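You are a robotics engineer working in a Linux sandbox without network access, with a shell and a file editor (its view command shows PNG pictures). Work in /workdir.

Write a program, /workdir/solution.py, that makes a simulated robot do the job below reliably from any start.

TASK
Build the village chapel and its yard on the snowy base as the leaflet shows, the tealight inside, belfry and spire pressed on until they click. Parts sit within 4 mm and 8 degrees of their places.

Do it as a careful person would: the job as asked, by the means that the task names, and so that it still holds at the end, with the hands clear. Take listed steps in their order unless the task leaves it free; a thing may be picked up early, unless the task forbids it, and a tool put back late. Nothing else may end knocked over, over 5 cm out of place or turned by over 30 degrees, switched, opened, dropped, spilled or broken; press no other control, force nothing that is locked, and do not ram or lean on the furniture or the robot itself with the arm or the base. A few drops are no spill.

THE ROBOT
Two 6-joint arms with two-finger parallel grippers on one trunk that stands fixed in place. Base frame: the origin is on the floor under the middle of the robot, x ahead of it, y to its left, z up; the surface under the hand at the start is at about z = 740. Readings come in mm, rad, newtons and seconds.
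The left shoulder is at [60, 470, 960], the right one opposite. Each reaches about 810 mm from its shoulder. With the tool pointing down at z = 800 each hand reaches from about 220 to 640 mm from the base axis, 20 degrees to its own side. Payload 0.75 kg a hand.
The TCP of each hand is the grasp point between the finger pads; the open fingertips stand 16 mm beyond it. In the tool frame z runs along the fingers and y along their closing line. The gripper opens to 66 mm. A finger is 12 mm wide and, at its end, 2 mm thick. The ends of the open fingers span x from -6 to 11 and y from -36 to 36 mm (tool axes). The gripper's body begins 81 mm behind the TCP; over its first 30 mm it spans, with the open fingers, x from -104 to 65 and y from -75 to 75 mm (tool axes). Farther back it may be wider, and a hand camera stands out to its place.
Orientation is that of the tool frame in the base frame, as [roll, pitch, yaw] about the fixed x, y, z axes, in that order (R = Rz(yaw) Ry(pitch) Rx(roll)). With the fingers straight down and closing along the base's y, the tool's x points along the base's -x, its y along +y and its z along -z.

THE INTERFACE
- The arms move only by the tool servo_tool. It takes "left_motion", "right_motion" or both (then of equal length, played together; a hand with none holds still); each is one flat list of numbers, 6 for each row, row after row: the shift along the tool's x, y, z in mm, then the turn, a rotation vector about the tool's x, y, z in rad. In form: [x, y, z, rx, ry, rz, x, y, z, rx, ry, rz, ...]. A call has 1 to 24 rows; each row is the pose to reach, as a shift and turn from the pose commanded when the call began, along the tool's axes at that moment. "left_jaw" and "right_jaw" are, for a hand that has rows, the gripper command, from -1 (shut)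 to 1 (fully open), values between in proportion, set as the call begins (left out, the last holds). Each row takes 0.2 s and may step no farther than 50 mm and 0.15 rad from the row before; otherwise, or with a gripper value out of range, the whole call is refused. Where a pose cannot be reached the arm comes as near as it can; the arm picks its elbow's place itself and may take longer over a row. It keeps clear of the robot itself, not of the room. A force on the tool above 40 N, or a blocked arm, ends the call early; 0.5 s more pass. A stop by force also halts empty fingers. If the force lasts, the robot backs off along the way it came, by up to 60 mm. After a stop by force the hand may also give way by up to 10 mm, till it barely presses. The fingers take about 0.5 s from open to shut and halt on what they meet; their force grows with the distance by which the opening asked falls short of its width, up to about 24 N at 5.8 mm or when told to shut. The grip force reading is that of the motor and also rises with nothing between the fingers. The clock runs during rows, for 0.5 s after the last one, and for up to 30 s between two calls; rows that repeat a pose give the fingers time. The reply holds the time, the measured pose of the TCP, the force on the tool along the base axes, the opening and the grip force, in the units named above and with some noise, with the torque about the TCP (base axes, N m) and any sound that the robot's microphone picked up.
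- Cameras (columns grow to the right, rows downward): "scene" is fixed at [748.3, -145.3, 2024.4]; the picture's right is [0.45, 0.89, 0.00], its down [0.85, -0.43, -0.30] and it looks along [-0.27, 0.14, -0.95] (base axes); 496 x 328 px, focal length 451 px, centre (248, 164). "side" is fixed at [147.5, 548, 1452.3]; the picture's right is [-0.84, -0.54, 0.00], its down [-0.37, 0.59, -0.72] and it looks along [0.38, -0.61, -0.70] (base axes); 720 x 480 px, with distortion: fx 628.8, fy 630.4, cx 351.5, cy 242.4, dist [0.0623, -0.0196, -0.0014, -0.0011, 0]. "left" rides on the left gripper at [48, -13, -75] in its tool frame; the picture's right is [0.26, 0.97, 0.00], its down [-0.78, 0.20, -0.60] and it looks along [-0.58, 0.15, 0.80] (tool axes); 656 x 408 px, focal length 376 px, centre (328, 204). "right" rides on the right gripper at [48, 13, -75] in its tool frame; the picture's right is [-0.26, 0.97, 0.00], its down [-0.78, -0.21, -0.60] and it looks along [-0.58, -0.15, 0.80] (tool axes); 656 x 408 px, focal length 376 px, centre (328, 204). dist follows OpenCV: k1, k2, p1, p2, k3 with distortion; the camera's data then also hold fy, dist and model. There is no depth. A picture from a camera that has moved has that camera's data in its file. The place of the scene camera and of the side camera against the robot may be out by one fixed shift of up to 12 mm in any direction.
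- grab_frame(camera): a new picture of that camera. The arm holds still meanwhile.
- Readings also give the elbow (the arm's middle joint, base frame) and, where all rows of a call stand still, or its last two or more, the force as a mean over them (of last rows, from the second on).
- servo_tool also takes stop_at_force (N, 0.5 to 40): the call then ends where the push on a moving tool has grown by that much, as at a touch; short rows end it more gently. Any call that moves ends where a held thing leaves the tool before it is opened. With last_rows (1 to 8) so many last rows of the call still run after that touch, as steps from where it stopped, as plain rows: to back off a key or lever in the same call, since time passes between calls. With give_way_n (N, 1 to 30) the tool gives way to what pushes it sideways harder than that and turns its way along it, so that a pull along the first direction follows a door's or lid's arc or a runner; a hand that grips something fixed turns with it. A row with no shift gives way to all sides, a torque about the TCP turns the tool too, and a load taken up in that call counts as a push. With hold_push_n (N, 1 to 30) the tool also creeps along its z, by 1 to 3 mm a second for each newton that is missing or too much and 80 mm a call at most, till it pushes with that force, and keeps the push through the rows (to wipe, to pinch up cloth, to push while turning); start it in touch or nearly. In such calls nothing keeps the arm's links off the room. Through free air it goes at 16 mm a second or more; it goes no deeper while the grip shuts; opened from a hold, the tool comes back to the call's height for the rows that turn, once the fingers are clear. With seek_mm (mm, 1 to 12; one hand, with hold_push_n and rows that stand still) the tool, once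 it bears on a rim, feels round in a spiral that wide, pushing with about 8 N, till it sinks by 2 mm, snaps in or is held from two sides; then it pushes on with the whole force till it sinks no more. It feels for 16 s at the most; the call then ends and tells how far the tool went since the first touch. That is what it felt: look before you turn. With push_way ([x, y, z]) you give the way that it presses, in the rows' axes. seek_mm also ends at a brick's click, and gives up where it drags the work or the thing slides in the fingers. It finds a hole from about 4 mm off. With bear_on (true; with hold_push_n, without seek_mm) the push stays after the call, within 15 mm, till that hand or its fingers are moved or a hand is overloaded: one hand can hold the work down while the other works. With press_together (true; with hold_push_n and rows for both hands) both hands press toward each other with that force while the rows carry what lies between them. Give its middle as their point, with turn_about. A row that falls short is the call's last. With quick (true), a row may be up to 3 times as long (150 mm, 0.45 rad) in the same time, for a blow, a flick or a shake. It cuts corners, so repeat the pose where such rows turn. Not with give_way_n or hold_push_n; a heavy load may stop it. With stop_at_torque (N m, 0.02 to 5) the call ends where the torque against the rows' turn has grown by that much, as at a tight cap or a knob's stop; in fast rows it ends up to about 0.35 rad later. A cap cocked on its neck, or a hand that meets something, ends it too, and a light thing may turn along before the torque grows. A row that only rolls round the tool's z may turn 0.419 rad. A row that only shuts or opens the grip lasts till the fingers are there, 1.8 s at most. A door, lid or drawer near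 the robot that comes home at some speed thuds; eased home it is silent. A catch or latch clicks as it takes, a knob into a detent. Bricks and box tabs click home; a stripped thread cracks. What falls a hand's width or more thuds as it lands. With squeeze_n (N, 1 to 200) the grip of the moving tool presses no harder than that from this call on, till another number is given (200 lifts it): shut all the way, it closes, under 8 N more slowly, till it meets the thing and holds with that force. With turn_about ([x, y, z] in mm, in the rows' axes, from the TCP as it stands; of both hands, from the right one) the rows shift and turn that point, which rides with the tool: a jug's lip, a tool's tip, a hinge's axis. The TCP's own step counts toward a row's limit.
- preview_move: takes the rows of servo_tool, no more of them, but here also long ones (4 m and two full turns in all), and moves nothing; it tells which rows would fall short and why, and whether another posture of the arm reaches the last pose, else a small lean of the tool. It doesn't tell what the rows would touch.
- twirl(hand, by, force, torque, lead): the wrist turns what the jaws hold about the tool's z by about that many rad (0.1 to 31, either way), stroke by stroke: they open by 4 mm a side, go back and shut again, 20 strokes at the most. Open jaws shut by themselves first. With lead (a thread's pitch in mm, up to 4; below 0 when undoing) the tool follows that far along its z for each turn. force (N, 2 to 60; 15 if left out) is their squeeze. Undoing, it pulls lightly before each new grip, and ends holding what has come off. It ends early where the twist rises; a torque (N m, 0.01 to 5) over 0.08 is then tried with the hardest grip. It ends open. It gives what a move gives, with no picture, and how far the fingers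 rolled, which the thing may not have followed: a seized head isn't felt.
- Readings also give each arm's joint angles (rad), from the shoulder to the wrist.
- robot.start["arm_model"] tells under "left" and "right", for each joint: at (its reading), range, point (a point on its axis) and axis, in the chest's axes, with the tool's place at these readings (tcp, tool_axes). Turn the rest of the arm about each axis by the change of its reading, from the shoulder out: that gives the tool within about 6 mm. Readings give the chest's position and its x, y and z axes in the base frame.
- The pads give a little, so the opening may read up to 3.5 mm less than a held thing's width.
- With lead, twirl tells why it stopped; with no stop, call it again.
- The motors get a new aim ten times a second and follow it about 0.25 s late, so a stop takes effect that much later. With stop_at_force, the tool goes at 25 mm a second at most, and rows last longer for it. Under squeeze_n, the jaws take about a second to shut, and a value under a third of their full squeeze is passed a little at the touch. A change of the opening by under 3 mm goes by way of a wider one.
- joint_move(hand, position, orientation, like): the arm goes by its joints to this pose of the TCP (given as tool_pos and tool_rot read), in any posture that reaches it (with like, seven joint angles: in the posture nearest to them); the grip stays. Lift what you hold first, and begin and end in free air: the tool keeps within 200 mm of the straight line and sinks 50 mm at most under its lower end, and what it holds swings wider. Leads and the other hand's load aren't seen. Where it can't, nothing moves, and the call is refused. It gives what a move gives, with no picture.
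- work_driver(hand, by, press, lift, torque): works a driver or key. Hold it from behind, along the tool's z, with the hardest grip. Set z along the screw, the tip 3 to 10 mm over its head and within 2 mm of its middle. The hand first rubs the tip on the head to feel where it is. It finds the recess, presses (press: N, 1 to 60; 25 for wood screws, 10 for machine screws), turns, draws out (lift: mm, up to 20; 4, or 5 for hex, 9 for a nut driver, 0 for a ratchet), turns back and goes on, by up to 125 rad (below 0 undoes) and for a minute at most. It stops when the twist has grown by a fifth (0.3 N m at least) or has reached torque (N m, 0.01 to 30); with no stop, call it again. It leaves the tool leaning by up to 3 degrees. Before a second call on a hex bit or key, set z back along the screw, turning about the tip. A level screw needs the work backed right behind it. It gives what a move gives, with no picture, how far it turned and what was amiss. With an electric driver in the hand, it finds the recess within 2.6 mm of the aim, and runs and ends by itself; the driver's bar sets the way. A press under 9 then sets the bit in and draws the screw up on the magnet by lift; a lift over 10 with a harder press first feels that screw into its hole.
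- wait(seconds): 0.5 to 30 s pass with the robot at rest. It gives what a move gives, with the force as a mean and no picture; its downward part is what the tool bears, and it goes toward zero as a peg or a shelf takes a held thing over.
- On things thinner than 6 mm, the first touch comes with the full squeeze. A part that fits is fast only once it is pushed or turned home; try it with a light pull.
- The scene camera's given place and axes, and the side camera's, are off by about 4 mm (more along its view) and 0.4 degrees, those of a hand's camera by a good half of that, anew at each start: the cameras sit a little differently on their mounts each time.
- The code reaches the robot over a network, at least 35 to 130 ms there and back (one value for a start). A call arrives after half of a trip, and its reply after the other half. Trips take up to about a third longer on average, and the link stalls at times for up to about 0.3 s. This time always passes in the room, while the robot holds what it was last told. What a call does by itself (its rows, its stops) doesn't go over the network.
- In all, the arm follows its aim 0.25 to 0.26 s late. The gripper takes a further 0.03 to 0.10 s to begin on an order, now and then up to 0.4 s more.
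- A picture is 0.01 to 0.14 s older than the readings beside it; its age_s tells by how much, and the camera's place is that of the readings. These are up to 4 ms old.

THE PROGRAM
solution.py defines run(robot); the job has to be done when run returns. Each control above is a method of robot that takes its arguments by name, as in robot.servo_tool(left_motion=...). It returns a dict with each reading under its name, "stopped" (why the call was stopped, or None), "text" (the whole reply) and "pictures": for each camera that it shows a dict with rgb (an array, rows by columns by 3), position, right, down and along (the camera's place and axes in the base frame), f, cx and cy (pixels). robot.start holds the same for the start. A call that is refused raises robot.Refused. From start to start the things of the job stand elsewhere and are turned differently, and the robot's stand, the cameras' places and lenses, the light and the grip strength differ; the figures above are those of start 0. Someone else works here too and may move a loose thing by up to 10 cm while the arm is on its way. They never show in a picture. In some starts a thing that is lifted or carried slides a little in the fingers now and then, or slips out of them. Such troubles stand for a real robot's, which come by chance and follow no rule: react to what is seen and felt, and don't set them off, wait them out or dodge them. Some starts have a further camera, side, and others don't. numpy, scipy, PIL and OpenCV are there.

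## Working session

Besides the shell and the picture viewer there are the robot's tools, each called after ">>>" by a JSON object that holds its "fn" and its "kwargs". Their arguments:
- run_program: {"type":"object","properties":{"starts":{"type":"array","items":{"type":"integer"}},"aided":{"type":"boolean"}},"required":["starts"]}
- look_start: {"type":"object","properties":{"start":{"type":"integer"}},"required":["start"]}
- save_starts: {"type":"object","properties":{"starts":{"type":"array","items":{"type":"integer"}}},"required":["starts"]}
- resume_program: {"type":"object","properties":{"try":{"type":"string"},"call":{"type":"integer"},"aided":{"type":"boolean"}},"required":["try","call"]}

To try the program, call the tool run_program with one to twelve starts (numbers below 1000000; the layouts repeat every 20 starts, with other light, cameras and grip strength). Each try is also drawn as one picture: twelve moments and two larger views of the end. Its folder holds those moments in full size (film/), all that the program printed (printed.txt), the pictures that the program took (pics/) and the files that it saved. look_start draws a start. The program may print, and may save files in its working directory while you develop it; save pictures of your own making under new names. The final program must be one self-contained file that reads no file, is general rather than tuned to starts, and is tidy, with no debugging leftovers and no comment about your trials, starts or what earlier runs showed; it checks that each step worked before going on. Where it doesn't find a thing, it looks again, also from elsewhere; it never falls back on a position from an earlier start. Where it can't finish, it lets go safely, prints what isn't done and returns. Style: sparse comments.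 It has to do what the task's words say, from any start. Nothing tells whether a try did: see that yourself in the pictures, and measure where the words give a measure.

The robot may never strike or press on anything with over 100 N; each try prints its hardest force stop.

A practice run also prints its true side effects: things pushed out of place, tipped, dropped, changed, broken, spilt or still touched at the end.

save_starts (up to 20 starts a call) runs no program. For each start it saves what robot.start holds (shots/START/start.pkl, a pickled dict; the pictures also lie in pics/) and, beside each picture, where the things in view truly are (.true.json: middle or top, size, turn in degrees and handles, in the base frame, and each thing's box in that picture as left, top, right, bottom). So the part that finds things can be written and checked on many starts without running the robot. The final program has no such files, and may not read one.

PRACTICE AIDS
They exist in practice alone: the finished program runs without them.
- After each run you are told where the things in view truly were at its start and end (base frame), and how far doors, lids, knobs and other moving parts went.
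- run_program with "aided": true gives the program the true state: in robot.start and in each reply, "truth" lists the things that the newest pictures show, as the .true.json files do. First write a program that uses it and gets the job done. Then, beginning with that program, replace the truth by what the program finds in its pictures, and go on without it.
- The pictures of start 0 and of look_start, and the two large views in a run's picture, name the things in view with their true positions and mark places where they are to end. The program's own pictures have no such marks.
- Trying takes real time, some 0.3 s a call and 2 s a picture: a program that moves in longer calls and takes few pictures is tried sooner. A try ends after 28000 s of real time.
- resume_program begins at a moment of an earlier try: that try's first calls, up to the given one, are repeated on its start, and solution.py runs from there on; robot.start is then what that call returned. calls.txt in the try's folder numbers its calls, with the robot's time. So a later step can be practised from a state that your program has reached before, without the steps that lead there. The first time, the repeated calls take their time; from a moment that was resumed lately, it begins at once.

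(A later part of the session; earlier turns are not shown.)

```bash
cd /workdir; cat src/h_task.py
```

```text
# ---------------------------------------------------------------- the job

AREAS = {  # where to search first, and among which headings
    "base": (((380, 620), (-150, 120)), np.arange(-114, -65, 4)),
    "rack": (((360, 560), (90, 290)), np.arange(-110, -69, 4)),
    "strip": (((240, 450), (-160, 80)), np.arange(-118, -61, 4)),
    "roof": (((380, 680), (-320, -120)), np.arange(-120, -59, 7.5)),
    "leaflet": (((630, 780), (-150, 200)), np.arange(-110, -69, 4))}
LOOSE = ("tealight", "belfry", "spire")
SPOTS = [(380, -215), (500, -215), (330, -100), (330, 60), (420, 190), (560, -120), (540, 170)]
CHAPEL = ["tealight", "door gable", "window gable", "wall 1", "wall 2", "roof", "belfry", "spire"]
YARD = ["tree 1", "tree 2", "tall tree", "lantern", "snowman", "fence 1", "fence 2", "fence 3", "fence 4"]


class Stuck(Exception):
    """A step can't be done."""


class Lost(Exception):
    """A part isn't where it was believed to be."""


class Seat:
    """A place for a part on a support (None: the table), with the heights at which it may catch on its way in."""

    def __init__(self, part, support, T, levels, rise):
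        self.part, self.support, self.T, self.levels, self.rise = part, support, T, levels, rise
        self.ground = support if support and not support.parent else part.world["base"]
        self.bodies = list(dict.fromkeys([part, support or self.ground, self.ground]))
        self.clicks = support is not None and support.name == SUPPORTS.get(part.name)

    def pose(self):
        return self.T if self.support is None else self.support.pose() @ self.T

    def offset(self):
        return between(self.pose(), self.part.pose())

    def height(self):
        return self.offset()[2]

    def holds(self):
        """Whether the part sits in it."""
        d = self.offset()
        return norm(d[:3]) < 3 and norm(d[3:]) < 6 * DEG

    def tool(self, height):
        return raised(self.pose(), height) @ inv(self.part.T)


class Builder:
    def __init__(self, robot):
        self.robot, self.world = robot, World()
        self.left, self.right = self.arms = [Arm(self.world, robot, side) for side in SIDES]
        self.scene = Frame(self.world, "scene", None, Picture(robot.start["pictures"]["scene"]).T, spread(5, 5, 7, 0.4, 0.4, 0.4))
        self.base = self.world["base"]

    # moving and looking

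    def go(self, arm, q, gap=None):
        """Take an arm to a posture along a free way."""
        if q is None:
            return False
        for _ in range(3):
            room = Room(arm)
            early = gap is not None and (gap < arm.gap or room.clearance(arm.q, gap) > 10)
            way = room.route(q, max(gap, arm.gap) if early else arm.gap)
            if way is None:
                return False
            path = []
            for a, b in zip(way, way[1:]):
                far = norm(arm.pose(a)[:3, 3] - arm.pose(b)[:3, 3]) + 1
                path += [a + (b - a) * s for s in (min(15 / far, 0.3), max(1 - 30 / far, 0.5), max(1 - 10 / far, 0.8), 1)]
            if arm.follow(path, jaw=gap if early else None) and norm(arm.pose()[:3, 3] - arm.pose(q)[:3, 3]) < 16:
                return gap is None or early or arm.set_jaw(gap)
            arm.anchor()
            self.check_hold(arm)
        return False

    def withdraw(self, arm):
        """Take an empty hand away, if need be after the other."""
        def away(a):
            return not self.world.carried_by(a) and (norm(a.q - home(a)) < 0.2 or self.go(a, home(a), OPEN))

        if not (away(arm) or away(arm.other()) and away(arm)):
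            raise Stuck(f"the {arm.side} arm has no free way back")

    def look(self, arm, bodies):
        """True if the first of the bodies is met, False if it isn't there, None if it is out of view."""
        return self.world.register(arm.picture(), arm.camera, bodies).get(bodies[0])

    def take_view(self, arm, bodies, point, interest=None, **options):
        """Bring an empty hand's camera to where it tells most."""
        return any(self.go(arm, q, OPEN) for q in viewpoints(arm, bodies, point, interest, **options)[:4])

    def study(self, arm, bodies, point, interest, **options):
        return self.look(arm, bodies) if self.take_view(arm, bodies, point, interest, **options) else None

    # finding things

    def spot(self, pic, camera, body, box, yaws, enough=0.55):
        """Search a picture for a thing that stands on the table."""
        score, T = self.world.scan(pic, camera, body, box, yaws, 1.5 if camera is self.scene else 2)
        LOG("spot", body.name, score, None if T is None else T[:3, 3])
        if score < 0.08:
            return False
        kept = body.parent, body.T
        body.put(None, T, spread(8, 8, 0.2, 0.05, 0.05, 3 * (len(yaws) > 1)))
        if self.world.register(pic, camera, [body], enough).get(body):
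            return True
        body.put(*kept, spread(3, 3, 0.2, 0.05, 0.05, 1))
        return False

    def search(self, bodies, spots):
        """Look down on some spots of the table till the things are found."""
        for x, y in spots:
            arm = self.left if y > 0 else self.right
            self.withdraw(arm.other())
            if self.take_view(arm, [], np.array([x, y, TABLE_Z]), distances=(330,), heights=(75, 85)):
                pic, box = arm.picture(), ((x - 130, x + 130), (y - 120, y + 120))
                bodies = [b for b in bodies if not self.spot(pic, arm.camera, b, box, self.headings(b))]
            if not bodies:
                return True
        return False

    def headings(self, body):
        if body.name == "roof":
            return np.arange(-180, 0, 7.5)
        return np.arange(-134, -45, 4) if body.name in AREAS else (0,)

    def search_again(self, body):
        here = body.pose()[:2, 3] if body.known() else np.mean(AREAS[body.name][0], 1) if body.name in AREAS else SPOTS[0]
        if not self.search([body], [here] + sorted(SPOTS, key=lambda s: norm(np.subtract(s, here)))):
            raise Stuck(f"the {body.kind} can't be found")

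    def survey(self):
        """Find everything, and learn how the arms truly lie against their readings."""
        world = self.world
        for arm in self.arms:
            world.register(arm.sample, arm.camera, arm.fingers)
            arm.anchor()
            arm.follow([home(arm)])
        pic = Picture(self.robot.grab_frame(camera="scene")["pictures"]["scene"])
        for name, (box, yaws) in AREAS.items():
            self.spot(pic, self.scene, world[name], box, yaws, 0.4)
        if not self.base.known():
            self.search_again(self.base)
        for arm, board in ((self.left, "rack"), (self.right, "strip")):
            interest = np.eye(len(world.P))[arm.cols][:9] * np.r_[np.full(6, 300), 1, 1, 1][:, None]
            bodies = [b for b in (self.base, world[board], world["roof"]) if b.known()]
            for far in (380, 300, 260, 220):
                if self.study(arm, bodies, self.base.pose()[:3, 3], interest, distances=(far,), heights=(40, 60, 80)):
                    arm.caution /= 2
            self.withdraw(arm)
            arm.caution = 0
        self.search([world[name] for name in LOOSE], SPOTS)
        for name in ("rack", "strip", "roof"):
            if not world[name].known():
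                self.search_again(world[name])

    # bringing the base within reach

    def effort(self, shift):
        """How hard the far plates would be to set, were the base shifted by so much."""
        plates = [self.world[name] for name in CHAPEL[1:5]]
        kept, costs = [(b, b.parent, b.T) for b in plates + [self.base]], []
        self.base.T = pose(shift) @ self.base.T
        for part in plates:
            costs.append(plan_carry(self.left, part, self.seat(part).pose())[0])
            part.parent, part.T = self.base, PLACES[part.name]
        for body, parent, T in kept:
            body.parent, body.T = parent, T
        return max(np.array(costs) - [1.6, 1.6, 3.2, 2.7])

    def best_shift(self):
        room, rim = Room(self.left, [self.base], alone=True), apply(self.base.pose(), self.base.hulls[0].cloud(8))
        rim[:, 2] = TABLE_Z + 16
        options = [(self.effort(np.zeros(3)) - 0.1, np.zeros(3))]
        for angle in np.array([12, 25, 40, 55]) * DEG:
            way, far = np.array([-np.cos(angle), np.sin(angle), 0]), 0
            while far < 42 and room.distance(rim + (far + 2) * way) > 4:
                far += 2
            options += [(max(self.effort(d * way), -0.45) + 0.003 * d, d * way) for d in (0.6 * far, far)]
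        return min(options, key=lambda option: option[0])[1]

    def draw_base(self):
        """Slide the base a little nearer, by the web between slot and recess, if its far slots are hard to reach."""
        base = self.base
        goal = base.pose()[:3, 3] + self.best_shift()
        for _ in range(3):
            shift = (goal - base.pose()[:3, 3]) * [1, 1, 0]
            LOG("DRAW", shift)
            if norm(shift) < 6:
                return
            arm, grip, _ = self.plan(base, pose(shift) @ base.pose())
            self.withdraw(arm.other())
            if self.grasp(arm, base, grip):
                before, more = arm.pose(), np.zeros(3)
                for _ in range(3):
                    arm.slide(pose(shift + more) @ before, step=4, free=False)
                    short = shift - (arm.pose() - before)[:3, 3] * [1, 1, 0]
                    if short @ shift < 2.5 * norm(shift):
                        break
                    more = 0.8 * (more + short)
                arm.ease()
                base.T = pose(shift - short) @ base.T
            arm.set_jaw(HANDLING["base"].opening)
            arm.slide(raised(arm.pose(), 40), free=False)
            base.loosen(spread(2, 2, 0, 0, 0, 1.5))
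            self.locate(arm, base)

    # taking a part

    def seat(self, part, angle=0):
        how = HANDLING[part.kind]
        return Seat(part, self.world[SUPPORTS.get(part.name, "base")], PLACES[part.name] @ turn(EZ, angle), how.levels, how.rise)

    def plan(self, part, target):
        """The arm, its pose in the part's frame, and the turn that the part gets at its place."""
        cost, *plan, arm = min(((*plan_carry(arm, part, target), arm) for arm in self.arms), key=lambda p: p[0])
        if cost == np.inf:
            raise Stuck(f"there is no way to hold the {part.kind}")
        LOG("PLAN", part.name, arm.side, cost, plan[1:], apply(plan[0], PAD), 180 - slant(plan[0]))
        return arm, turn(EZ, plan[1]) @ plan[0], plan[2] - plan[1]

    def locate(self, arm, part):
        """Take a close look at a thing, and search for it if it has gone."""
        holder, tried = part.parent or part, []
        for attempt in range(4):
            holder.loosen(spread(2, 2, 0, 0, 0, 0.7))
            if self.study(arm, [part, holder], part.middle(), part.against(arm), avoid=tried):
                return
            tried.append(arm.q)
            if attempt % 2 == (part is not holder):
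                self.search_again(holder)
                self.withdraw(arm.other())
        raise Stuck(f"the {part.kind} can't be found")

    def grasp(self, arm, part, grip):
        """Close a hand on a part, the tool at this pose in its frame; False if it isn't there."""
        how, holder = HANDLING[part.kind], part.parent or part
        if not self.go(arm, arm.solve(raised(part.pose() @ grip, 35)), how.opening):
            raise Stuck(f"there is no free way to the {part.kind}")
        holder.loosen(spread(0.7, 0.7, 0, 0, 0, 0.2))
        if self.look(arm, [part, holder]) is False:
            return False
        arm.slide(raised(part.pose() @ grip, 12))
        arm.settle(raised(part.pose() @ grip, 9), 1.5, 2)
        arm.slide(part.pose() @ grip, free=False)
        self.look(arm, [part])
        arm.settle(part.pose() @ grip, 1.6, 2)
        arm.set_jaw(0)
        return arm.gap > max(1.8, how.width - 8)

    def check_hold(self, arm):
        for part in self.world.carried_by(arm):
            if arm.gap < max(1.5, HANDLING[part.kind].width - 12):
                raise Lost

    def lift(self, arm, part):
        part.attach(arm)
        part.loosen(spread(0.6, 1.2, 0.6, 1.2, 1.2, 1.2), inv(part.T) @ pose(PAD))
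        arm.slide(raised(arm.pose(), 14), step=5, free=False)
        self.check_hold(arm)
        arm.slide(raised(arm.pose(), 22))
        self.check_hold(arm)

    # setting it in

    def watch(self, arm, seat, eyes, shake=1.0):
        """Measure a held part against its seat; what isn't met is sought farther off."""
        self.check_hold(arm)
        part, pics = seat.part, [(eye.picture(), eye.camera) for eye in eyes]
        lost, astray = True, False
        for _ in range(3):
            part.loosen(spread(0.25, 0.1, 0.25, 0.5, 0.7, 0.25) * shake * lost, inv(part.T) @ pose(PAD))
            seat.ground.loosen(spread(3, 3, 0, 0, 0, 1.2) * astray)
            seen = [self.world.register(pic, camera, seat.bodies) for pic, camera in pics]
            lost, astray = ({s[body] for s in seen if body in s} == {False} for body in (part, seat.ground))
            if not (lost or astray):
                break
            shake = min(5 * shake, 20)
        return not astray

    def lower(self, arm, seat, heights, free=False):
        """Take a held part through these heights over its seat; gives the height that it has come to."""
        path = [q for q in (arm.solve(seat.tool(dz), arm.q) for dz in heights) if q is not None]
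        if not path:
            raise Stuck(f"the place of the {seat.part.kind} is out of reach")
        arm.follow(path, free)
        self.check_hold(arm)
        return seat.height()

    def lower_to(self, arm, seat, height, free=False):
        now = seat.height()
        return self.lower(arm, seat, np.linspace(now, height, int(abs(now - height) / 5) + 2)[1:], free)

    def thread(self, arm, seat, level):
        """Get a held part past a height at which it may catch, in short pecks."""
        free, eyes = level == seat.levels[0], [arm.other(), arm]
        self.lower_to(arm, seat, level + 6, free)
        self.watch(arm, seat, eyes)
        for peck in range(15):
            self.lower(arm, seat, [level + 7] * 2 * bool(peck) + [level + 2.5], free)
            if peck % 3 == 2:
                seat.ground.loosen(spread(0.4, 0.4, 0, 0, 0, 0.15))
                self.watch(arm, seat, eyes)
            LOG("peck", peck, seat.offset() * [1, 1, 1, 57, 57, 57])
            if self.lower(arm, seat, [level, level - 3]) < level - 0.8:
                self.watch(arm, seat, eyes[:1])
                if seat.height() < level - 0.8:
                    return True
        return False

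    def set_in(self, arm, seat):
        """Lower a held part into its seat and see that it is home."""
        for level in seat.levels:
            if seat.height() > level - 1 and not self.thread(arm, seat, level):
                return False
        for _ in range(0 if seat.levels else 5):
            self.lower_to(arm, seat, 8, True)
            self.watch(arm, seat, [arm.other()])
            self.lower(arm, seat, [5, 2])
            if norm(seat.offset()[:2]) < 1:
                break
        for beyond in (2.5, 5, 8, 13, 19)[:5 if seat.clicks else 3]:
            if "snap" in self.world.sounds:
                break
            height = self.lower_to(arm, seat, -beyond)
            LOG("seat", seat.offset() * [1, 1, 1, 57, 57, 57], arm.force, self.world.sounds)
            if height < 0.8 and not seat.clicks:
                break
        arm.ease()
        if seat.clicks:
            return "snap" in self.world.sounds
        seat.ground.loosen(spread(0.8, 0.8, 0, 0, 0, 0.3))
        self.watch(arm, seat, [arm.other(), arm], 3)
        LOG("seated", seat.offset() * [1, 1, 1, 57, 57, 57])
        return seat.height() < 3.5

    def deliver(self, arm, seat):
        """Bring a held part to a seat and set it in under the other hand's camera."""
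        part, other, tried = seat.part, arm.other(), []
        if not any(self.go(arm, arm.solve(seat.tool(seat.rise + over))) for over in (25, 16, 10)):
            raise Stuck(f"there is no free way to the place of the {part.kind}")
        seat.ground.loosen(spread(0.5, 0.5, 0, 0, 0, 0.2))
        self.watch(arm, seat, [arm], 4)
        self.world.sounds = ""
        for _ in range(3):
            self.lower_to(arm, seat, seat.rise + 10, not tried)
            point = apply(seat.pose(), (0, 0, seat.rise + 15))
            self.take_view(other, seat.bodies, point, part.against(seat.support or seat.ground), avoid=tried)
            tried.append(other.q)
            if self.watch(arm, seat, [other]) and self.set_in(arm, seat):
                return
        raise Stuck(f"the {part.kind} doesn't go in")

    def release(self, arm, part):
        arm.set_jaw(HANDLING[part.kind].opening)
        arm.slide(raised(arm.pose(), 30), step=8)

    def let_go(self, arm, seat):
        """Leave a part in its seat; tells whether it is seen there."""
        part = seat.part
        part.put(seat.support, seat.T, spread(1.2, 1.2, 1.5, 1, 1, 1))
        seat.ground.loosen(spread(0.5, 0.5, 0, 0, 0, 0.2))
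        self.release(arm, part)
        seen = [self.look(eye, seat.bodies) for eye in (arm.other(), arm)]
        LOG("PLACED", part.name, seen, seat.offset() * [1, 1, 1, 57, 57, 57])
        self.withdraw(arm.other())
        return any(seen) and seat.holds() or self.confirm(seat, arm)

    def confirm(self, seat, arm):
        """Take fresh looks at a part that should be in its seat."""
        part, tried = seat.part, []
        for eye in (arm, arm.other(), arm):
            self.withdraw(eye.other())
            part.loosen(spread(1.5, 1.5, 2.5, 3, 3, 2))
            seat.ground.loosen(spread(1, 1, 0, 0, 0, 0.4))
            seen = self.study(eye, seat.bodies, part.middle(), part.against(seat.ground), avoid=tried)
            LOG("NOTE confirm", part.name, seen, seat.offset() * [1, 1, 1, 57, 57, 57])
            if seen and seat.holds():
                return True
            tried.append(eye.q)
        return False

    def put_back(self, arm, origin):
        """Return a held part to where it was taken from."""
        seat = self.seat(origin.part)
        arm.slide(raised(arm.pose(), np.clip(seat.rise + 16 - seat.height(), 0, seat.rise + 16)), free=False)
        self.withdraw(arm.other())
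        self.deliver(arm, origin)
        self.let_go(arm, origin)

    def carry(self, part):
        """Take a part from where it is to its place."""
        if not part.known():
            self.search_again(part)
        trouble = f"the {part.kind} can't be grasped"
        for _ in range(6):
            arm = self.plan(part, self.seat(part).pose())[0]
            self.withdraw(arm.other())
            seen_at = part.pose()[:3, 3]
            self.locate(arm, part)
            if norm(part.pose()[:3, 3] - seen_at) > 15:
                continue
            arm, grip, angle = self.plan(part, self.seat(part).pose())
            self.withdraw(arm.other())
            seat, origin = self.seat(part, angle), Seat(part, part.parent, part.T, (TAB,) * bool(part.parent), TAB)
            try:
                if not self.grasp(arm, part, grip):
                    self.release(arm, part)
                    continue
                self.lift(arm, part)
                try:
                    self.deliver(arm, seat)
                except Stuck as why:
                    trouble = str(why)
                    LOG("BACK", trouble)
                    self.put_back(arm, origin)
                    self.locate(arm, self.base)
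                    continue
                if self.let_go(arm, seat):
                    return
                trouble = f"the {part.kind} doesn't stay in its place"
            except Lost:
                LOG("LOST", part.name, part.pose()[:3, 3])
                part.put(origin.support, origin.T, spread(3, 3, 0.5, 1, 1, 3))
                self.release(arm, part)
        raise Stuck(trouble)

    def stand_clear(self):
        """Set down whatever is still held and take both hands away."""
        for arm in self.arms:
            for part in self.world.carried_by(arm):
                below = Room(arm).distance(apply(part.pose(), part.hulls[0].cloud(7)), 300)
                arm.slide(raised(arm.pose(), -max(below, 0)), free=False, stop_at_force=15)
                part.attach(None)
                self.release(arm, part)
        for arm in self.arms + self.arms:
            if norm(arm.q - home(arm)) > 0.2 and not self.go(arm, home(arm), OPEN):
                arm.slide(raised(arm.pose(), 40), free=False)


def run(robot):
    builder, todo = Builder(robot), CHAPEL + YARD
    try:
        builder.survey()
        builder.draw_base()
        while todo:
            builder.carry(builder.world[todo[0]])
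            todo.pop(0)
        print("The chapel and its yard are built.")
    except (Stuck, robot.Refused) as why:
        print(f"Stopped, because {why}. Not in place: {', '.join(todo)}.")
    builder.stand_clear()
```

```bash
cd /workdir; cat src/d_parts.py src/e_world.py
```

```text
# ---------------------------------------------------------------- the kit
# Parts have z = 0 at their lowest point; the base, rack and strip have it at their top.

CHAPEL_X, TAB = -20, 10
GABLE_SLOTS = {"door gable": -12, "window gable": 62}
FENCE_SLOTS = [(-113, -42, 90), (-72, -82, 0), (40, -82, 0), (113, -42, 90)]
HOLES = {"tree 1": (-106, 65), "tree 2": (96, 16), "tall tree": (80, 68), "lantern": (-72, -46), "snowman": (50, -40)}
RACKED = ["fence 1", "fence 2", "fence 3", "fence 4", "wall 1", "wall 2", "door gable", "window gable"]
LINED_UP = ["snowman", "tree 1", "tree 2", "lantern", "tall tree"]
RECESS, EAVES, RIDGE, BELFRY = 11.0, 44.8, 76.5, 32.1
TOP, BOTH = (1,), (0, 1)


def base_shape():
    marks = [(rect(CHAPEL_X, y, 50.6, 5.6), HOLE, TOP) for y in GABLE_SLOTS.values()]
    marks += [(rect(x, y, *((4.6, 56.6) if a else (56.6, 4.6))), HOLE, TOP) for x, y, a in FENCE_SLOTS]
    marks += [(disc(x, y, 3.1, 12), HOLE, TOP) for x, y in HOLES.values()]
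    marks += [(rect(CHAPEL_X, -31 - 18 * i, 26, 14), STONE, TOP) for i in range(4)]
    marks += [(disc(CHAPEL_X, 25, 18.3, 32), SHADE, TOP)]
    return ([Prism(rect(0, 0, 250, 190), -14.7, 0, SNOW, marks=marks, side=SHADE, step=6),
             Prism(rect(0, 0, 254, 194), -20, -14.7, WOOD, step=12)], [block((-127, 127), (-97, 97), (-20, 0))])


def board_shape(w, h):
    return [Prism(rect(0, 0, w, h), -16.4, 0, WOOD, step=6)], [block((-w / 2, w / 2), (-h / 2, h / 2), (-16.4, 0))]


def leaflet_shape():
    lean = turn(EX, 60)
    return ([Prism(rect(0, 152, 420, 297), -2, 0, PAPER, lean, step=10)],
            [apply(lean, block((-215, 215), (0, 305), (-20, 2)))])


def plate(poly, half, paint, marks=(), more=()):
    return ([Prism(poly, -half, half, paint, UPRIGHT, marks), *more],
            [np.array([(x, y, z) for x, z in poly for y in (-half, half)], float)])


def gable_shape(marks):
    return plate(mirrored([(25, 0), (25, TAB), (50, TAB), (50, 65.2), (40.3, 74.8), (40.3, 42.1), (34, 42.1),
                           (34, 81.2), (0, 115.2)]), 2.5, BLUE, marks)


def window(y, r):
    return [(disc(0, y, r, 20), WHITE, BOTH), (disc(0, y, r - 2.2, 20), GOLD, BOTH)]


def wall_shape():
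    marks = [(arch(x, 13.6 + t, 46.1 - t, 9.7 - t), paint, BOTH) for x in (-16, 16) for t, paint in ((0, WHITE), (2.2, GOLD))]
    return plate(mirrored([(34, 0), (34, 32.7), (40.2, 32.7), (40.2, 0), (50, 0), (50, 63.7)]), 2.5, BLUE, marks)


def fence_shape():
    poly = [(-28, 0), (28, 0)]
    for x in (24, 12, 0, -12, -24):
        poly += [(x + 4, 13)] * (x < 24) + [(x + 4, 36.7), (x, 41.6), (x - 4, 36.7)] + [(x - 4, 13)] * (x > -24)
    return plate(poly, 2, WHITE, more=[Prism(rect(0, 29.3, 50, 4.6), -1.7, 1.7, WHITE, UPRIGHT)])


def peg(z, height):
    return [(3.8, z, WOOD), (3.8, z + height - 2.6, WOOD), (2.8, z + height, WOOD), (0, z + height, WOOD)]


def roof_shape():
    slabs = mirrored([(0, 60.2), (61, 0), (63.9, 3.3), (0, 67)])
    ridge = mirrored([(0, 64.3), (7.6, 61.1), (7.6, RIDGE)])
    return ([Prism(slabs, -56, 56, SNOW, UPRIGHT, step=4), Prism(ridge, -55.5, 55.5, RED, UPRIGHT), Lathe(peg(RIDGE, 12.5))],
            [np.array([(x, y, z) for x, z in poly for y in (-56, 56)], float) for poly in (slabs, ridge)]
            + [rounded((4, RIDGE), (4, RIDGE + 12.5))])


def figure(paint, rows, *hulls):
    return [Lathe([(0, 0, paint), (2.75, 0, paint), (2.75, TAB, paint)] + rows)], [rounded(*rows) for rows in hulls]


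def tree_shape(paint, r, z, top):
    return figure(WOOD, [(7.3, TAB, WOOD), (7.3, 17, paint), (r, z, paint), (2, top, paint), (0, top, paint)],
                  [(3, 0), (r, z), (2, top)])


def ball(r, z, a0, a1, n):
    return [(r * np.cos(a), z + r * np.sin(a), WHITE) for a in np.linspace(a0, a1, n) * DEG]


SHAPES = {
    "base": base_shape(), "rack": board_shape(116, 311), "strip": board_shape(280, 40), "leaflet": leaflet_shape(),
    "door gable": gable_shape([(arch(0, TAB, 60.4, 15.2), WHITE, BOTH), (arch(0, TAB, 57, 12), RED, BOTH)] + window(80.2, 10.2)),
    "window gable": gable_shape(window(60.1, 19.3)),
    "wall": wall_shape(), "fence": fence_shape(), "roof": roof_shape(),
    "tealight": ([Lathe([(0, 0, WAX), (17.9, 0, WAX), (17.9, 23.2, WHITE), (2.5, 23.2, GOLD), (4.5, 29, GOLD),
                         (0.8, 42, GOLD), (0, 42, GOLD)])], [rounded((18, 0), (18, 24)), rounded((4.5, 24), (3, 42))]),
    "belfry": ([Lathe([(0, 0, WAX), (14, 0, WAX), (14, BELFRY, WHITE)] + peg(BELFRY, 10))],
               [rounded((14, 0), (14, BELFRY)), rounded((4, BELFRY), (4, BELFRY + 11))]),
    "spire": ([Lathe([(0, 0, GOLD), (15.9, 0, GOLD), (15.9, 11.2, GOLD), (5.9, 28.1, GOLD), (0.6, 54, GOLD), (0, 54, GOLD)])],
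              [rounded((15.7, 0), (15.7, 11.7), (5.8, 29)), rounded((5.8, 29), (1, 55))]),
    "lantern": figure(BLACK, [(6.4, TAB, BLACK), (6.4, 15.9, BLACK), (2.4, 23.4, BLACK), (2.4, 64.1, GOLD), (6.6, 64.1, GOLD),
                              (8.4, 77.9, BLACK), (8.5, 77.9, BLACK), (0.3, 87.4, BLACK)],
                      [(3, 0), (6.4, 10), (6.4, 16), (3, 64)], [(6.6, 64), (8.5, 78), (1, 87.4)]),
    "snowman": figure(WHITE, ball(13.4, 23.6, -66, 52, 8)[:-1] + [(8.9, 34.2, RED), (8.9, 37.2, RED)]
                      + ball(9.5, 42.3, -30, 40, 5)[:-1] + [(6.5, 49.4, BLACK), (8.7, 49.4, BLACK), (8.7, 50.6, BLACK),
                                                           (5.7, 50.6, BLACK), (5.7, 60.4, BLACK), (0, 60.4, BLACK)],
                      [(3, 0), (13.4, 20), (13.4, 27), (9, 36)], [(9, 36), (9.5, 42), (8.7, 51)], [(5.7, 51), (5.7, 60.4)]),
    "tree": tree_shape(GREEN, 15.8, 24.6, 70), "tall tree": tree_shape(TINSEL, 18.9, 21.2, 100),
}


def kind(name):
    return name.rstrip(" 1234")


def finger_hulls():
    blade = np.vstack([block((-0.7, 8.3), (0, 1.5), (15, 15)), block((-24.3, 20.7), (6, 23.9), (-40, -40))])
    knuckle = [(18.8 + x, y, z - 52.2) for x, z in disc(0, 0, 10.6, 8) for y in (5.7, 25.6)]
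    knuckle = np.vstack([knuckle, block((-25.5, 18.5), (5.7, 24), (-64, -40)), block((-18, 20), (-1, 20), (-81, -70))])
    return [[Hull(blade * [1, s, 1], FINGER, traced=-20), Hull(knuckle * [1, s, 1], HIDDEN)] for s in (1, -1)]


def palm_hulls(sign):
    bracket = [(x, y, z) for x, z in ((-101, -97), (-113, -120), (-70, -144), (-57, -120), (-30, -142), (-30, -124))
               for y in (-24, 24)]
    return [Hull(points, HIDDEN) for points in (block((-26, 36), (-75, 75), (-110, -81)), np.array(bracket, float),
                                                block((-34, 34), (-32, 32), (-220, -105)),
                                                block((47, 65), (4 * sign, 25 * sign), (-92, -77)))]


FINGERS = finger_hulls()
LIMBS = [Hull(block((-42, 42), (-42, 42), (-30, UPPER + 30)), HIDDEN), Hull(block((-34, 34), (-38, 38), (-30, FORE + 20)), HIDDEN)]
FURNITURE = [Hull(block((230, 1000), (-900, 900), (600, TABLE_Z))), Hull(block((-300, 185), (-700, 700), (600, 840))),
             Hull(block((500, 1000), (-900, -430), (600, 900)))]

SUPPORTS = {"belfry": "roof", "spire": "belfry"}
PLACES = {  # on the base, or on the part's support
    "tealight": pose((CHAPEL_X, 25, -RECESS)), "roof": pose((CHAPEL_X, 24.2, EAVES)),
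    "belfry": pose((0, 0, RIDGE)), "spire": pose((0, 0, BELFRY)),
    "wall 1": pose((CHAPEL_X + 37, 25, 0)) @ turn(EZ, 90), "wall 2": pose((CHAPEL_X - 37, 25, 0)) @ turn(EZ, 90),
    **{name: pose((CHAPEL_X, y, -TAB)) for name, y in GABLE_SLOTS.items()},
    **{name: pose((x, y, -TAB)) for name, (x, y) in HOLES.items()},
    **{f"fence {4 - i}": pose((x, y, -TAB)) @ turn(EZ, a) for i, (x, y, a) in enumerate(FENCE_SLOTS)},
}


# ---------------------------------------------------------------- where things are

ENOUGH = {"base": 0.7, "rack": 0.6, "strip": 0.55, "tall tree": 0.4}  # shares of the edges that must be met


def spread(x, y, z, rx, ry, rz):
    """Standard deviations of a pose, from mm and degrees."""
    return np.array([x, y, z, rx * DEG, ry * DEG, rz * DEG])


def lattice(*axes):
    return np.stack(np.meshgrid(*axes, indexing="ij"), -1).reshape(-1, len(axes))


class Frame:
    """A body or camera, posed against a parent, with six entries in the common estimate."""

    def __init__(self, world, name, parent=None, T=None, sd=np.zeros(6)):
        self.world, self.name, self.kind = world, name, kind(name)
        self.solids, hulls = SHAPES.get(self.kind, ([], []))
        self.hulls = [Hull(points) for points in hulls]
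        self.cols = world.allot(self, 6)
        self.put(parent, T, sd)

    def put(self, parent, T, sd):
        self.parent, self.T = parent, T
        self.world.P[self.cols] = self.world.P[:, self.cols] = 0
        self.loosen(sd)

    def loosen(self, sd, about=np.eye(4)):
        """Allow for an unseen shift and turn about a frame that is given in this one."""
        A = carried(inv(about)) * sd
        self.world.P[self.cols, self.cols] += A @ A.T

    def attach(self, parent):
        """Change the parent, and keep the pose and what is known of it."""
        T, J = self.pose(), self.jacobian()
        if parent is not None:
            T = inv(parent.pose()) @ T
            J = J - carried(T) @ parent.jacobian()
        A = np.eye(len(self.world.P))
        A[self.cols] = J
        self.world.P = A @ self.world.P @ A.T
        self.parent, self.T = parent, T

    def known(self):
        return self.T is not None and (self.parent is None or self.parent.known())

    def pose(self):
        return self.T if self.parent is None else self.parent.pose() @ self.T

    def middle(self):
        box = np.vstack([h.box for h in self.hulls])
        return apply(self.pose(), (box.min(0) + box.max(0)) / 2)

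    def jacobian(self):
        J = np.zeros((6, len(self.world.P))) if self.parent is None else carried(self.T) @ self.parent.jacobian()
        J[:, self.cols] += np.eye(6)
        return J

    def against(self, other, at=np.eye(4)):
        """How a frame in this one moves against another body, with turns as mm at a finger's length."""
        J = carried(at) @ self.jacobian() - carried(inv(other.pose()) @ self.pose() @ at) @ other.jacobian()
        return J * np.array([1, 1, 1, 30, 30, 30])[:, None]

    def state(self):
        return self.T

    def correct(self, state, d):
        self.T = None if state is None else nudge(state, d)


class Finger:
    kind = "finger"

    def __init__(self, arm, sign):
        self.arm, self.sign, self.solids = arm, sign, FINGERS[sign < 0]

    def offset(self):
        return pose((0, self.sign * self.arm.gap / 2, 0))

    def pose(self):
        return self.arm.pose() @ self.offset()

    def jacobian(self):
        return carried(self.offset()) @ self.arm.jacobian()


class View:
    """The edges of some bodies in one picture, as functions of a whitened change u of the estimate."""

    def __init__(self, world, pic, camera, bodies):
        self.world, self.pic, self.bodies, self.frames = world, pic, bodies, [camera] + bodies
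        A = np.vstack([f.jacobian() for f in self.frames])
        self.misfit = np.concatenate([spread(*[0.03] * 3, *[0.01] * 3)] + [
            spread(*[0.1] * 3, *[0.12] * 3) * (4 if "tree" in b.kind else 1) for b in bodies]) ** 2
        self.L = np.linalg.cholesky(A @ world.P @ A.T + np.diag(self.misfit))
        self.white = np.linalg.inv(self.L).T
        self.gain = world.P @ A.T @ self.white
        self.before = [f.state() for f in world.frames]
        self.u = np.zeros(len(A))
        self.poses = [f.pose() for f in self.frames]

    def move(self, u):
        self.u = u
        self.world.correct(self.gain @ u, self.before)
        extra = (self.misfit * (self.white @ u)).reshape(-1, 6)
        self.poses = [nudge(f.pose(), d) for f, d in zip(self.frames, extra)]

    def edges(self, most=220):
        items = [(b.solids, T) for b, T in zip(self.bodies, self.poses[1:])] + self.world.scenery(self.bodies)
        return Edges(self.pic, self.poses[0], items, range(len(self.bodies)), most)

    def points(self, E):
        """The edge points in the camera's frame, and how they move with u."""
        Xc, ways = np.zeros((len(E.X), 3)), np.zeros((len(E.X), 3, len(self.u)))
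        for i, T in enumerate(self.poses[1:]):
            k, M, L = E.owner == i, inv(self.poses[0]) @ T, self.L[6 * i + 6:6 * i + 12]
            Xc[k] = apply(M, E.X[k])
            ways[k] = M[:3, :3] @ (L[:3] + np.cross(L[3:].T, E.X[k, None]).transpose(0, 2, 1))
        return Xc, ways - self.L[:3] - np.cross(self.L[3:6].T, Xc[:, None]).transpose(0, 2, 1)

    def pixels(self, E):
        Xc, ways = self.points(E)
        G = self.pic.f / Xc[:, 2:, None] * (ways[:, :2] - Xc[:, :2, None] / Xc[:, 2:, None] * ways[:, 2:])
        return self.pic.project(Xc), G

    def weights(self, E):
        return np.where(E.crease, 0.3, 1) * np.where(np.isin(E.paint, (GREEN, TINSEL)).any(0), 0.3, 1)

    def lock(self):
        """Search the picture along the estimate's least certain modes; gives the doubt left, in pixels."""
        E = self.edges(120)
        if (~E.crease).sum() < 12:
            return None
        G = self.pixels(E)[1]
        _, size, modes = np.linalg.svd(G.reshape(-1, len(self.u)) / np.sqrt(len(G)), full_matrices=False)
        n = min(3, (size > 1.3).sum())
        if n == 0:
            return size[0]
        step = max(2.0, (np.prod(5.6 * size[:n]) / 50000) ** (1 / n))
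        grid = lattice(*[np.arange(-int(2.8 * s / step + 0.5), 2.8 * s / step + 0.5) * step / s for s in size[:n]])
        Xc, ways = self.points(E)
        score = E.agreement(self.pic, Xc, ways @ modes[:n].T, grid) * np.exp(-0.015 * (grid ** 2).sum(1))
        self.move(grid[score.argmax()] @ modes[:n])
        return max(step / 2, size[n])

    def fit(self):
        """Bring the model's edges onto the picture's; gives, for the bodies in view, the share that were met."""
        doubt = self.lock()
        if doubt is None:
            return {}
        reach = np.clip(2.5 * doubt + 1, 2.5, 10)
        while True:
            E = self.edges()
            if (~E.crease).sum() < 12:
                return {}
            d, quality = E.match(self.pic, E.uv, reach)
            goal = (E.uv * E.n).sum(1) + d
            for _ in range(4):
                uv, G = self.pixels(E)
                r, J = goal - (uv * E.n).sum(1), np.einsum("ni,nij->nj", E.n, G)
                w = quality * (quality > 0.1) * self.weights(E) / (1 + (r / (0.35 * reach)) ** 2) ** 2
                self.H = J.T * w @ J + np.eye(len(self.u))
                self.move(self.u + np.linalg.solve(self.H, J.T * w @ r - self.u))
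            if reach <= 2:
                self.met = (quality > 0.12) & (abs(r) < np.where(self.weights(E) < 1, 1.6, 1.0))
                self.E = E
                met = {body: self.met[(E.owner == i) & ~E.crease] for i, body in enumerate(self.bodies)}
                return {body: m.mean() for body, m in met.items() if len(m) >= 12}
            reach = max(2, reach * 0.55)

    def promise(self, interest):
        """By how much such a picture would lessen the variance of some rows of the estimate."""
        E = self.edges(100)
        J = np.einsum("ni,nij->nj", E.n, self.pixels(E)[1])
        one, A = np.eye(len(self.u)), interest @ self.gain
        return np.trace(A @ (one - np.linalg.inv(J.T * (0.4 * self.weights(E)) @ J + one)) @ A.T)

    def accept(self):
        self.world.P -= self.gain @ (np.eye(len(self.u)) - np.linalg.inv(self.H)) @ self.gain.T

    def reject(self):
        self.move(0 * self.u)


class World:
    """One Kalman estimate of the arms' errors, the cameras' mounts and all the bodies."""

    def __init__(self):
        self.P, self.frames, self.arms, self.bodies, self.sounds = np.zeros((0, 0)), [], {}, {}, ""
        for name in ["base", "rack", "strip", "leaflet", "roof", "tealight", "belfry", "spire"] + RACKED + LINED_UP:
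            self.bodies[name] = Frame(self, name)
        for i, name in enumerate(RACKED):
            self[name].put(self["rack"], pose((0, 39 * i - 136.5, -10.3)), spread(0.3, 0.3, 0.1, 0.4, 0.1, 0.2))
        for i, name in enumerate(LINED_UP):
            self[name].put(self["strip"], pose((60 * i - 120, 0, -10.3)), spread(0.3, 0.3, 0.1, 0.7, 0.7, 0))

    def __getitem__(self, name):
        return self.bodies[name]

    def allot(self, frame, n):
        self.frames.append(frame)
        self.P = np.pad(self.P, (0, n))
        return slice(len(self.P) - n, len(self.P))

    def correct(self, dx, states=None):
        for frame, state in zip(self.frames, states or [f.state() for f in self.frames]):
            frame.correct(state, dx[frame.cols])

    def measure(self, J, error, sd):
        """Take in that J times the change of the estimate is error."""
        K = self.P @ J.T @ np.linalg.inv(J @ self.P @ J.T + np.diag(np.square(sd)))
        self.P -= K @ J @ self.P
        self.P = (self.P + self.P.T) / 2
        self.correct(K @ error)

    def present(self):
        return [b for b in self.bodies.values() if b.known()]

    def carried_by(self, parent):
        return [b for b in self.present() if b.parent is parent]

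    def scenery(self, but=()):
        shown = self.present() + [f for arm in self.arms.values() for f in arm.fingers]
        return [(b.solids, b.pose()) for b in shown if b not in but] + [x for arm in self.arms.values() for x in arm.limbs()]

    def register(self, pic, camera, bodies, enough=None):
        """Fit bodies to a picture; tells for each one that is in view whether it was met."""
        seen, bodies = {}, list(dict.fromkeys(bodies))
        while bodies:
            view = View(self, pic, camera, bodies)
            spare = {b: share - (enough or ENOUGH.get(b.kind, 0.45)) for b, share in view.fit().items()}
            worst = min(spare, key=spare.get, default=None)
            if worst is not None and spare[worst] >= 0:
                view.accept()
                return {**seen, **dict.fromkeys(spare, True)}
            view.reject()
            if worst is None:
                break
            bodies.remove(worst)
            seen[worst] = False
        return seen

    def scan(self, pic, camera, body, box, yaws=(0,), step=2.0):
        """The best place for a body, with what it carries, that stands on the table inside a box; and its score."""
        kept, body.T = body.T, np.eye(4)
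        group = [body] + self.carried_by(body)
        local = [b.pose() for b in group]
        body.T = kept
        T = camera.pose()
        height = TABLE_Z - min(0, body.solids[-1].box[:, 2].min()) * (body.kind in ("base", "rack", "strip"))
        tile = 0.3 * (T[2, 3] - TABLE_Z)
        mids = [np.linspace(lo, hi, 2 * int((hi - lo) / tile) + 3)[1::2] for lo, hi in box]
        grid = lattice(*[np.arange(lo - m[0], m[0] - lo, step * tile / 0.3 / pic.f) for (lo, _), m in zip(box, mids)])
        best = (0, None)
        for x, y, yaw in lattice(*mids, yaws):
            where = pose((x, y, height)) @ turn(EZ, yaw)
            poses = np.array([where @ M for M in local])
            E = Edges(pic, T, [(b.solids, M) for b, M in zip(group, poses)], range(len(group)), 150)
            if (~E.crease).sum() >= 12:
                M = (inv(T) @ poses)[E.owner]
                Xc = np.einsum("nij,nj->ni", M[:, :3, :3], E.X) + M[:, :3, 3]
                score = E.agreement(pic, Xc, np.tile(T[:2, :3].T, (len(Xc), 1, 1)), grid)
                if score.max() > best[0]:
                    best = (score.max(), pose((*grid[score.argmax()], 0)) @ where)
        return best
```

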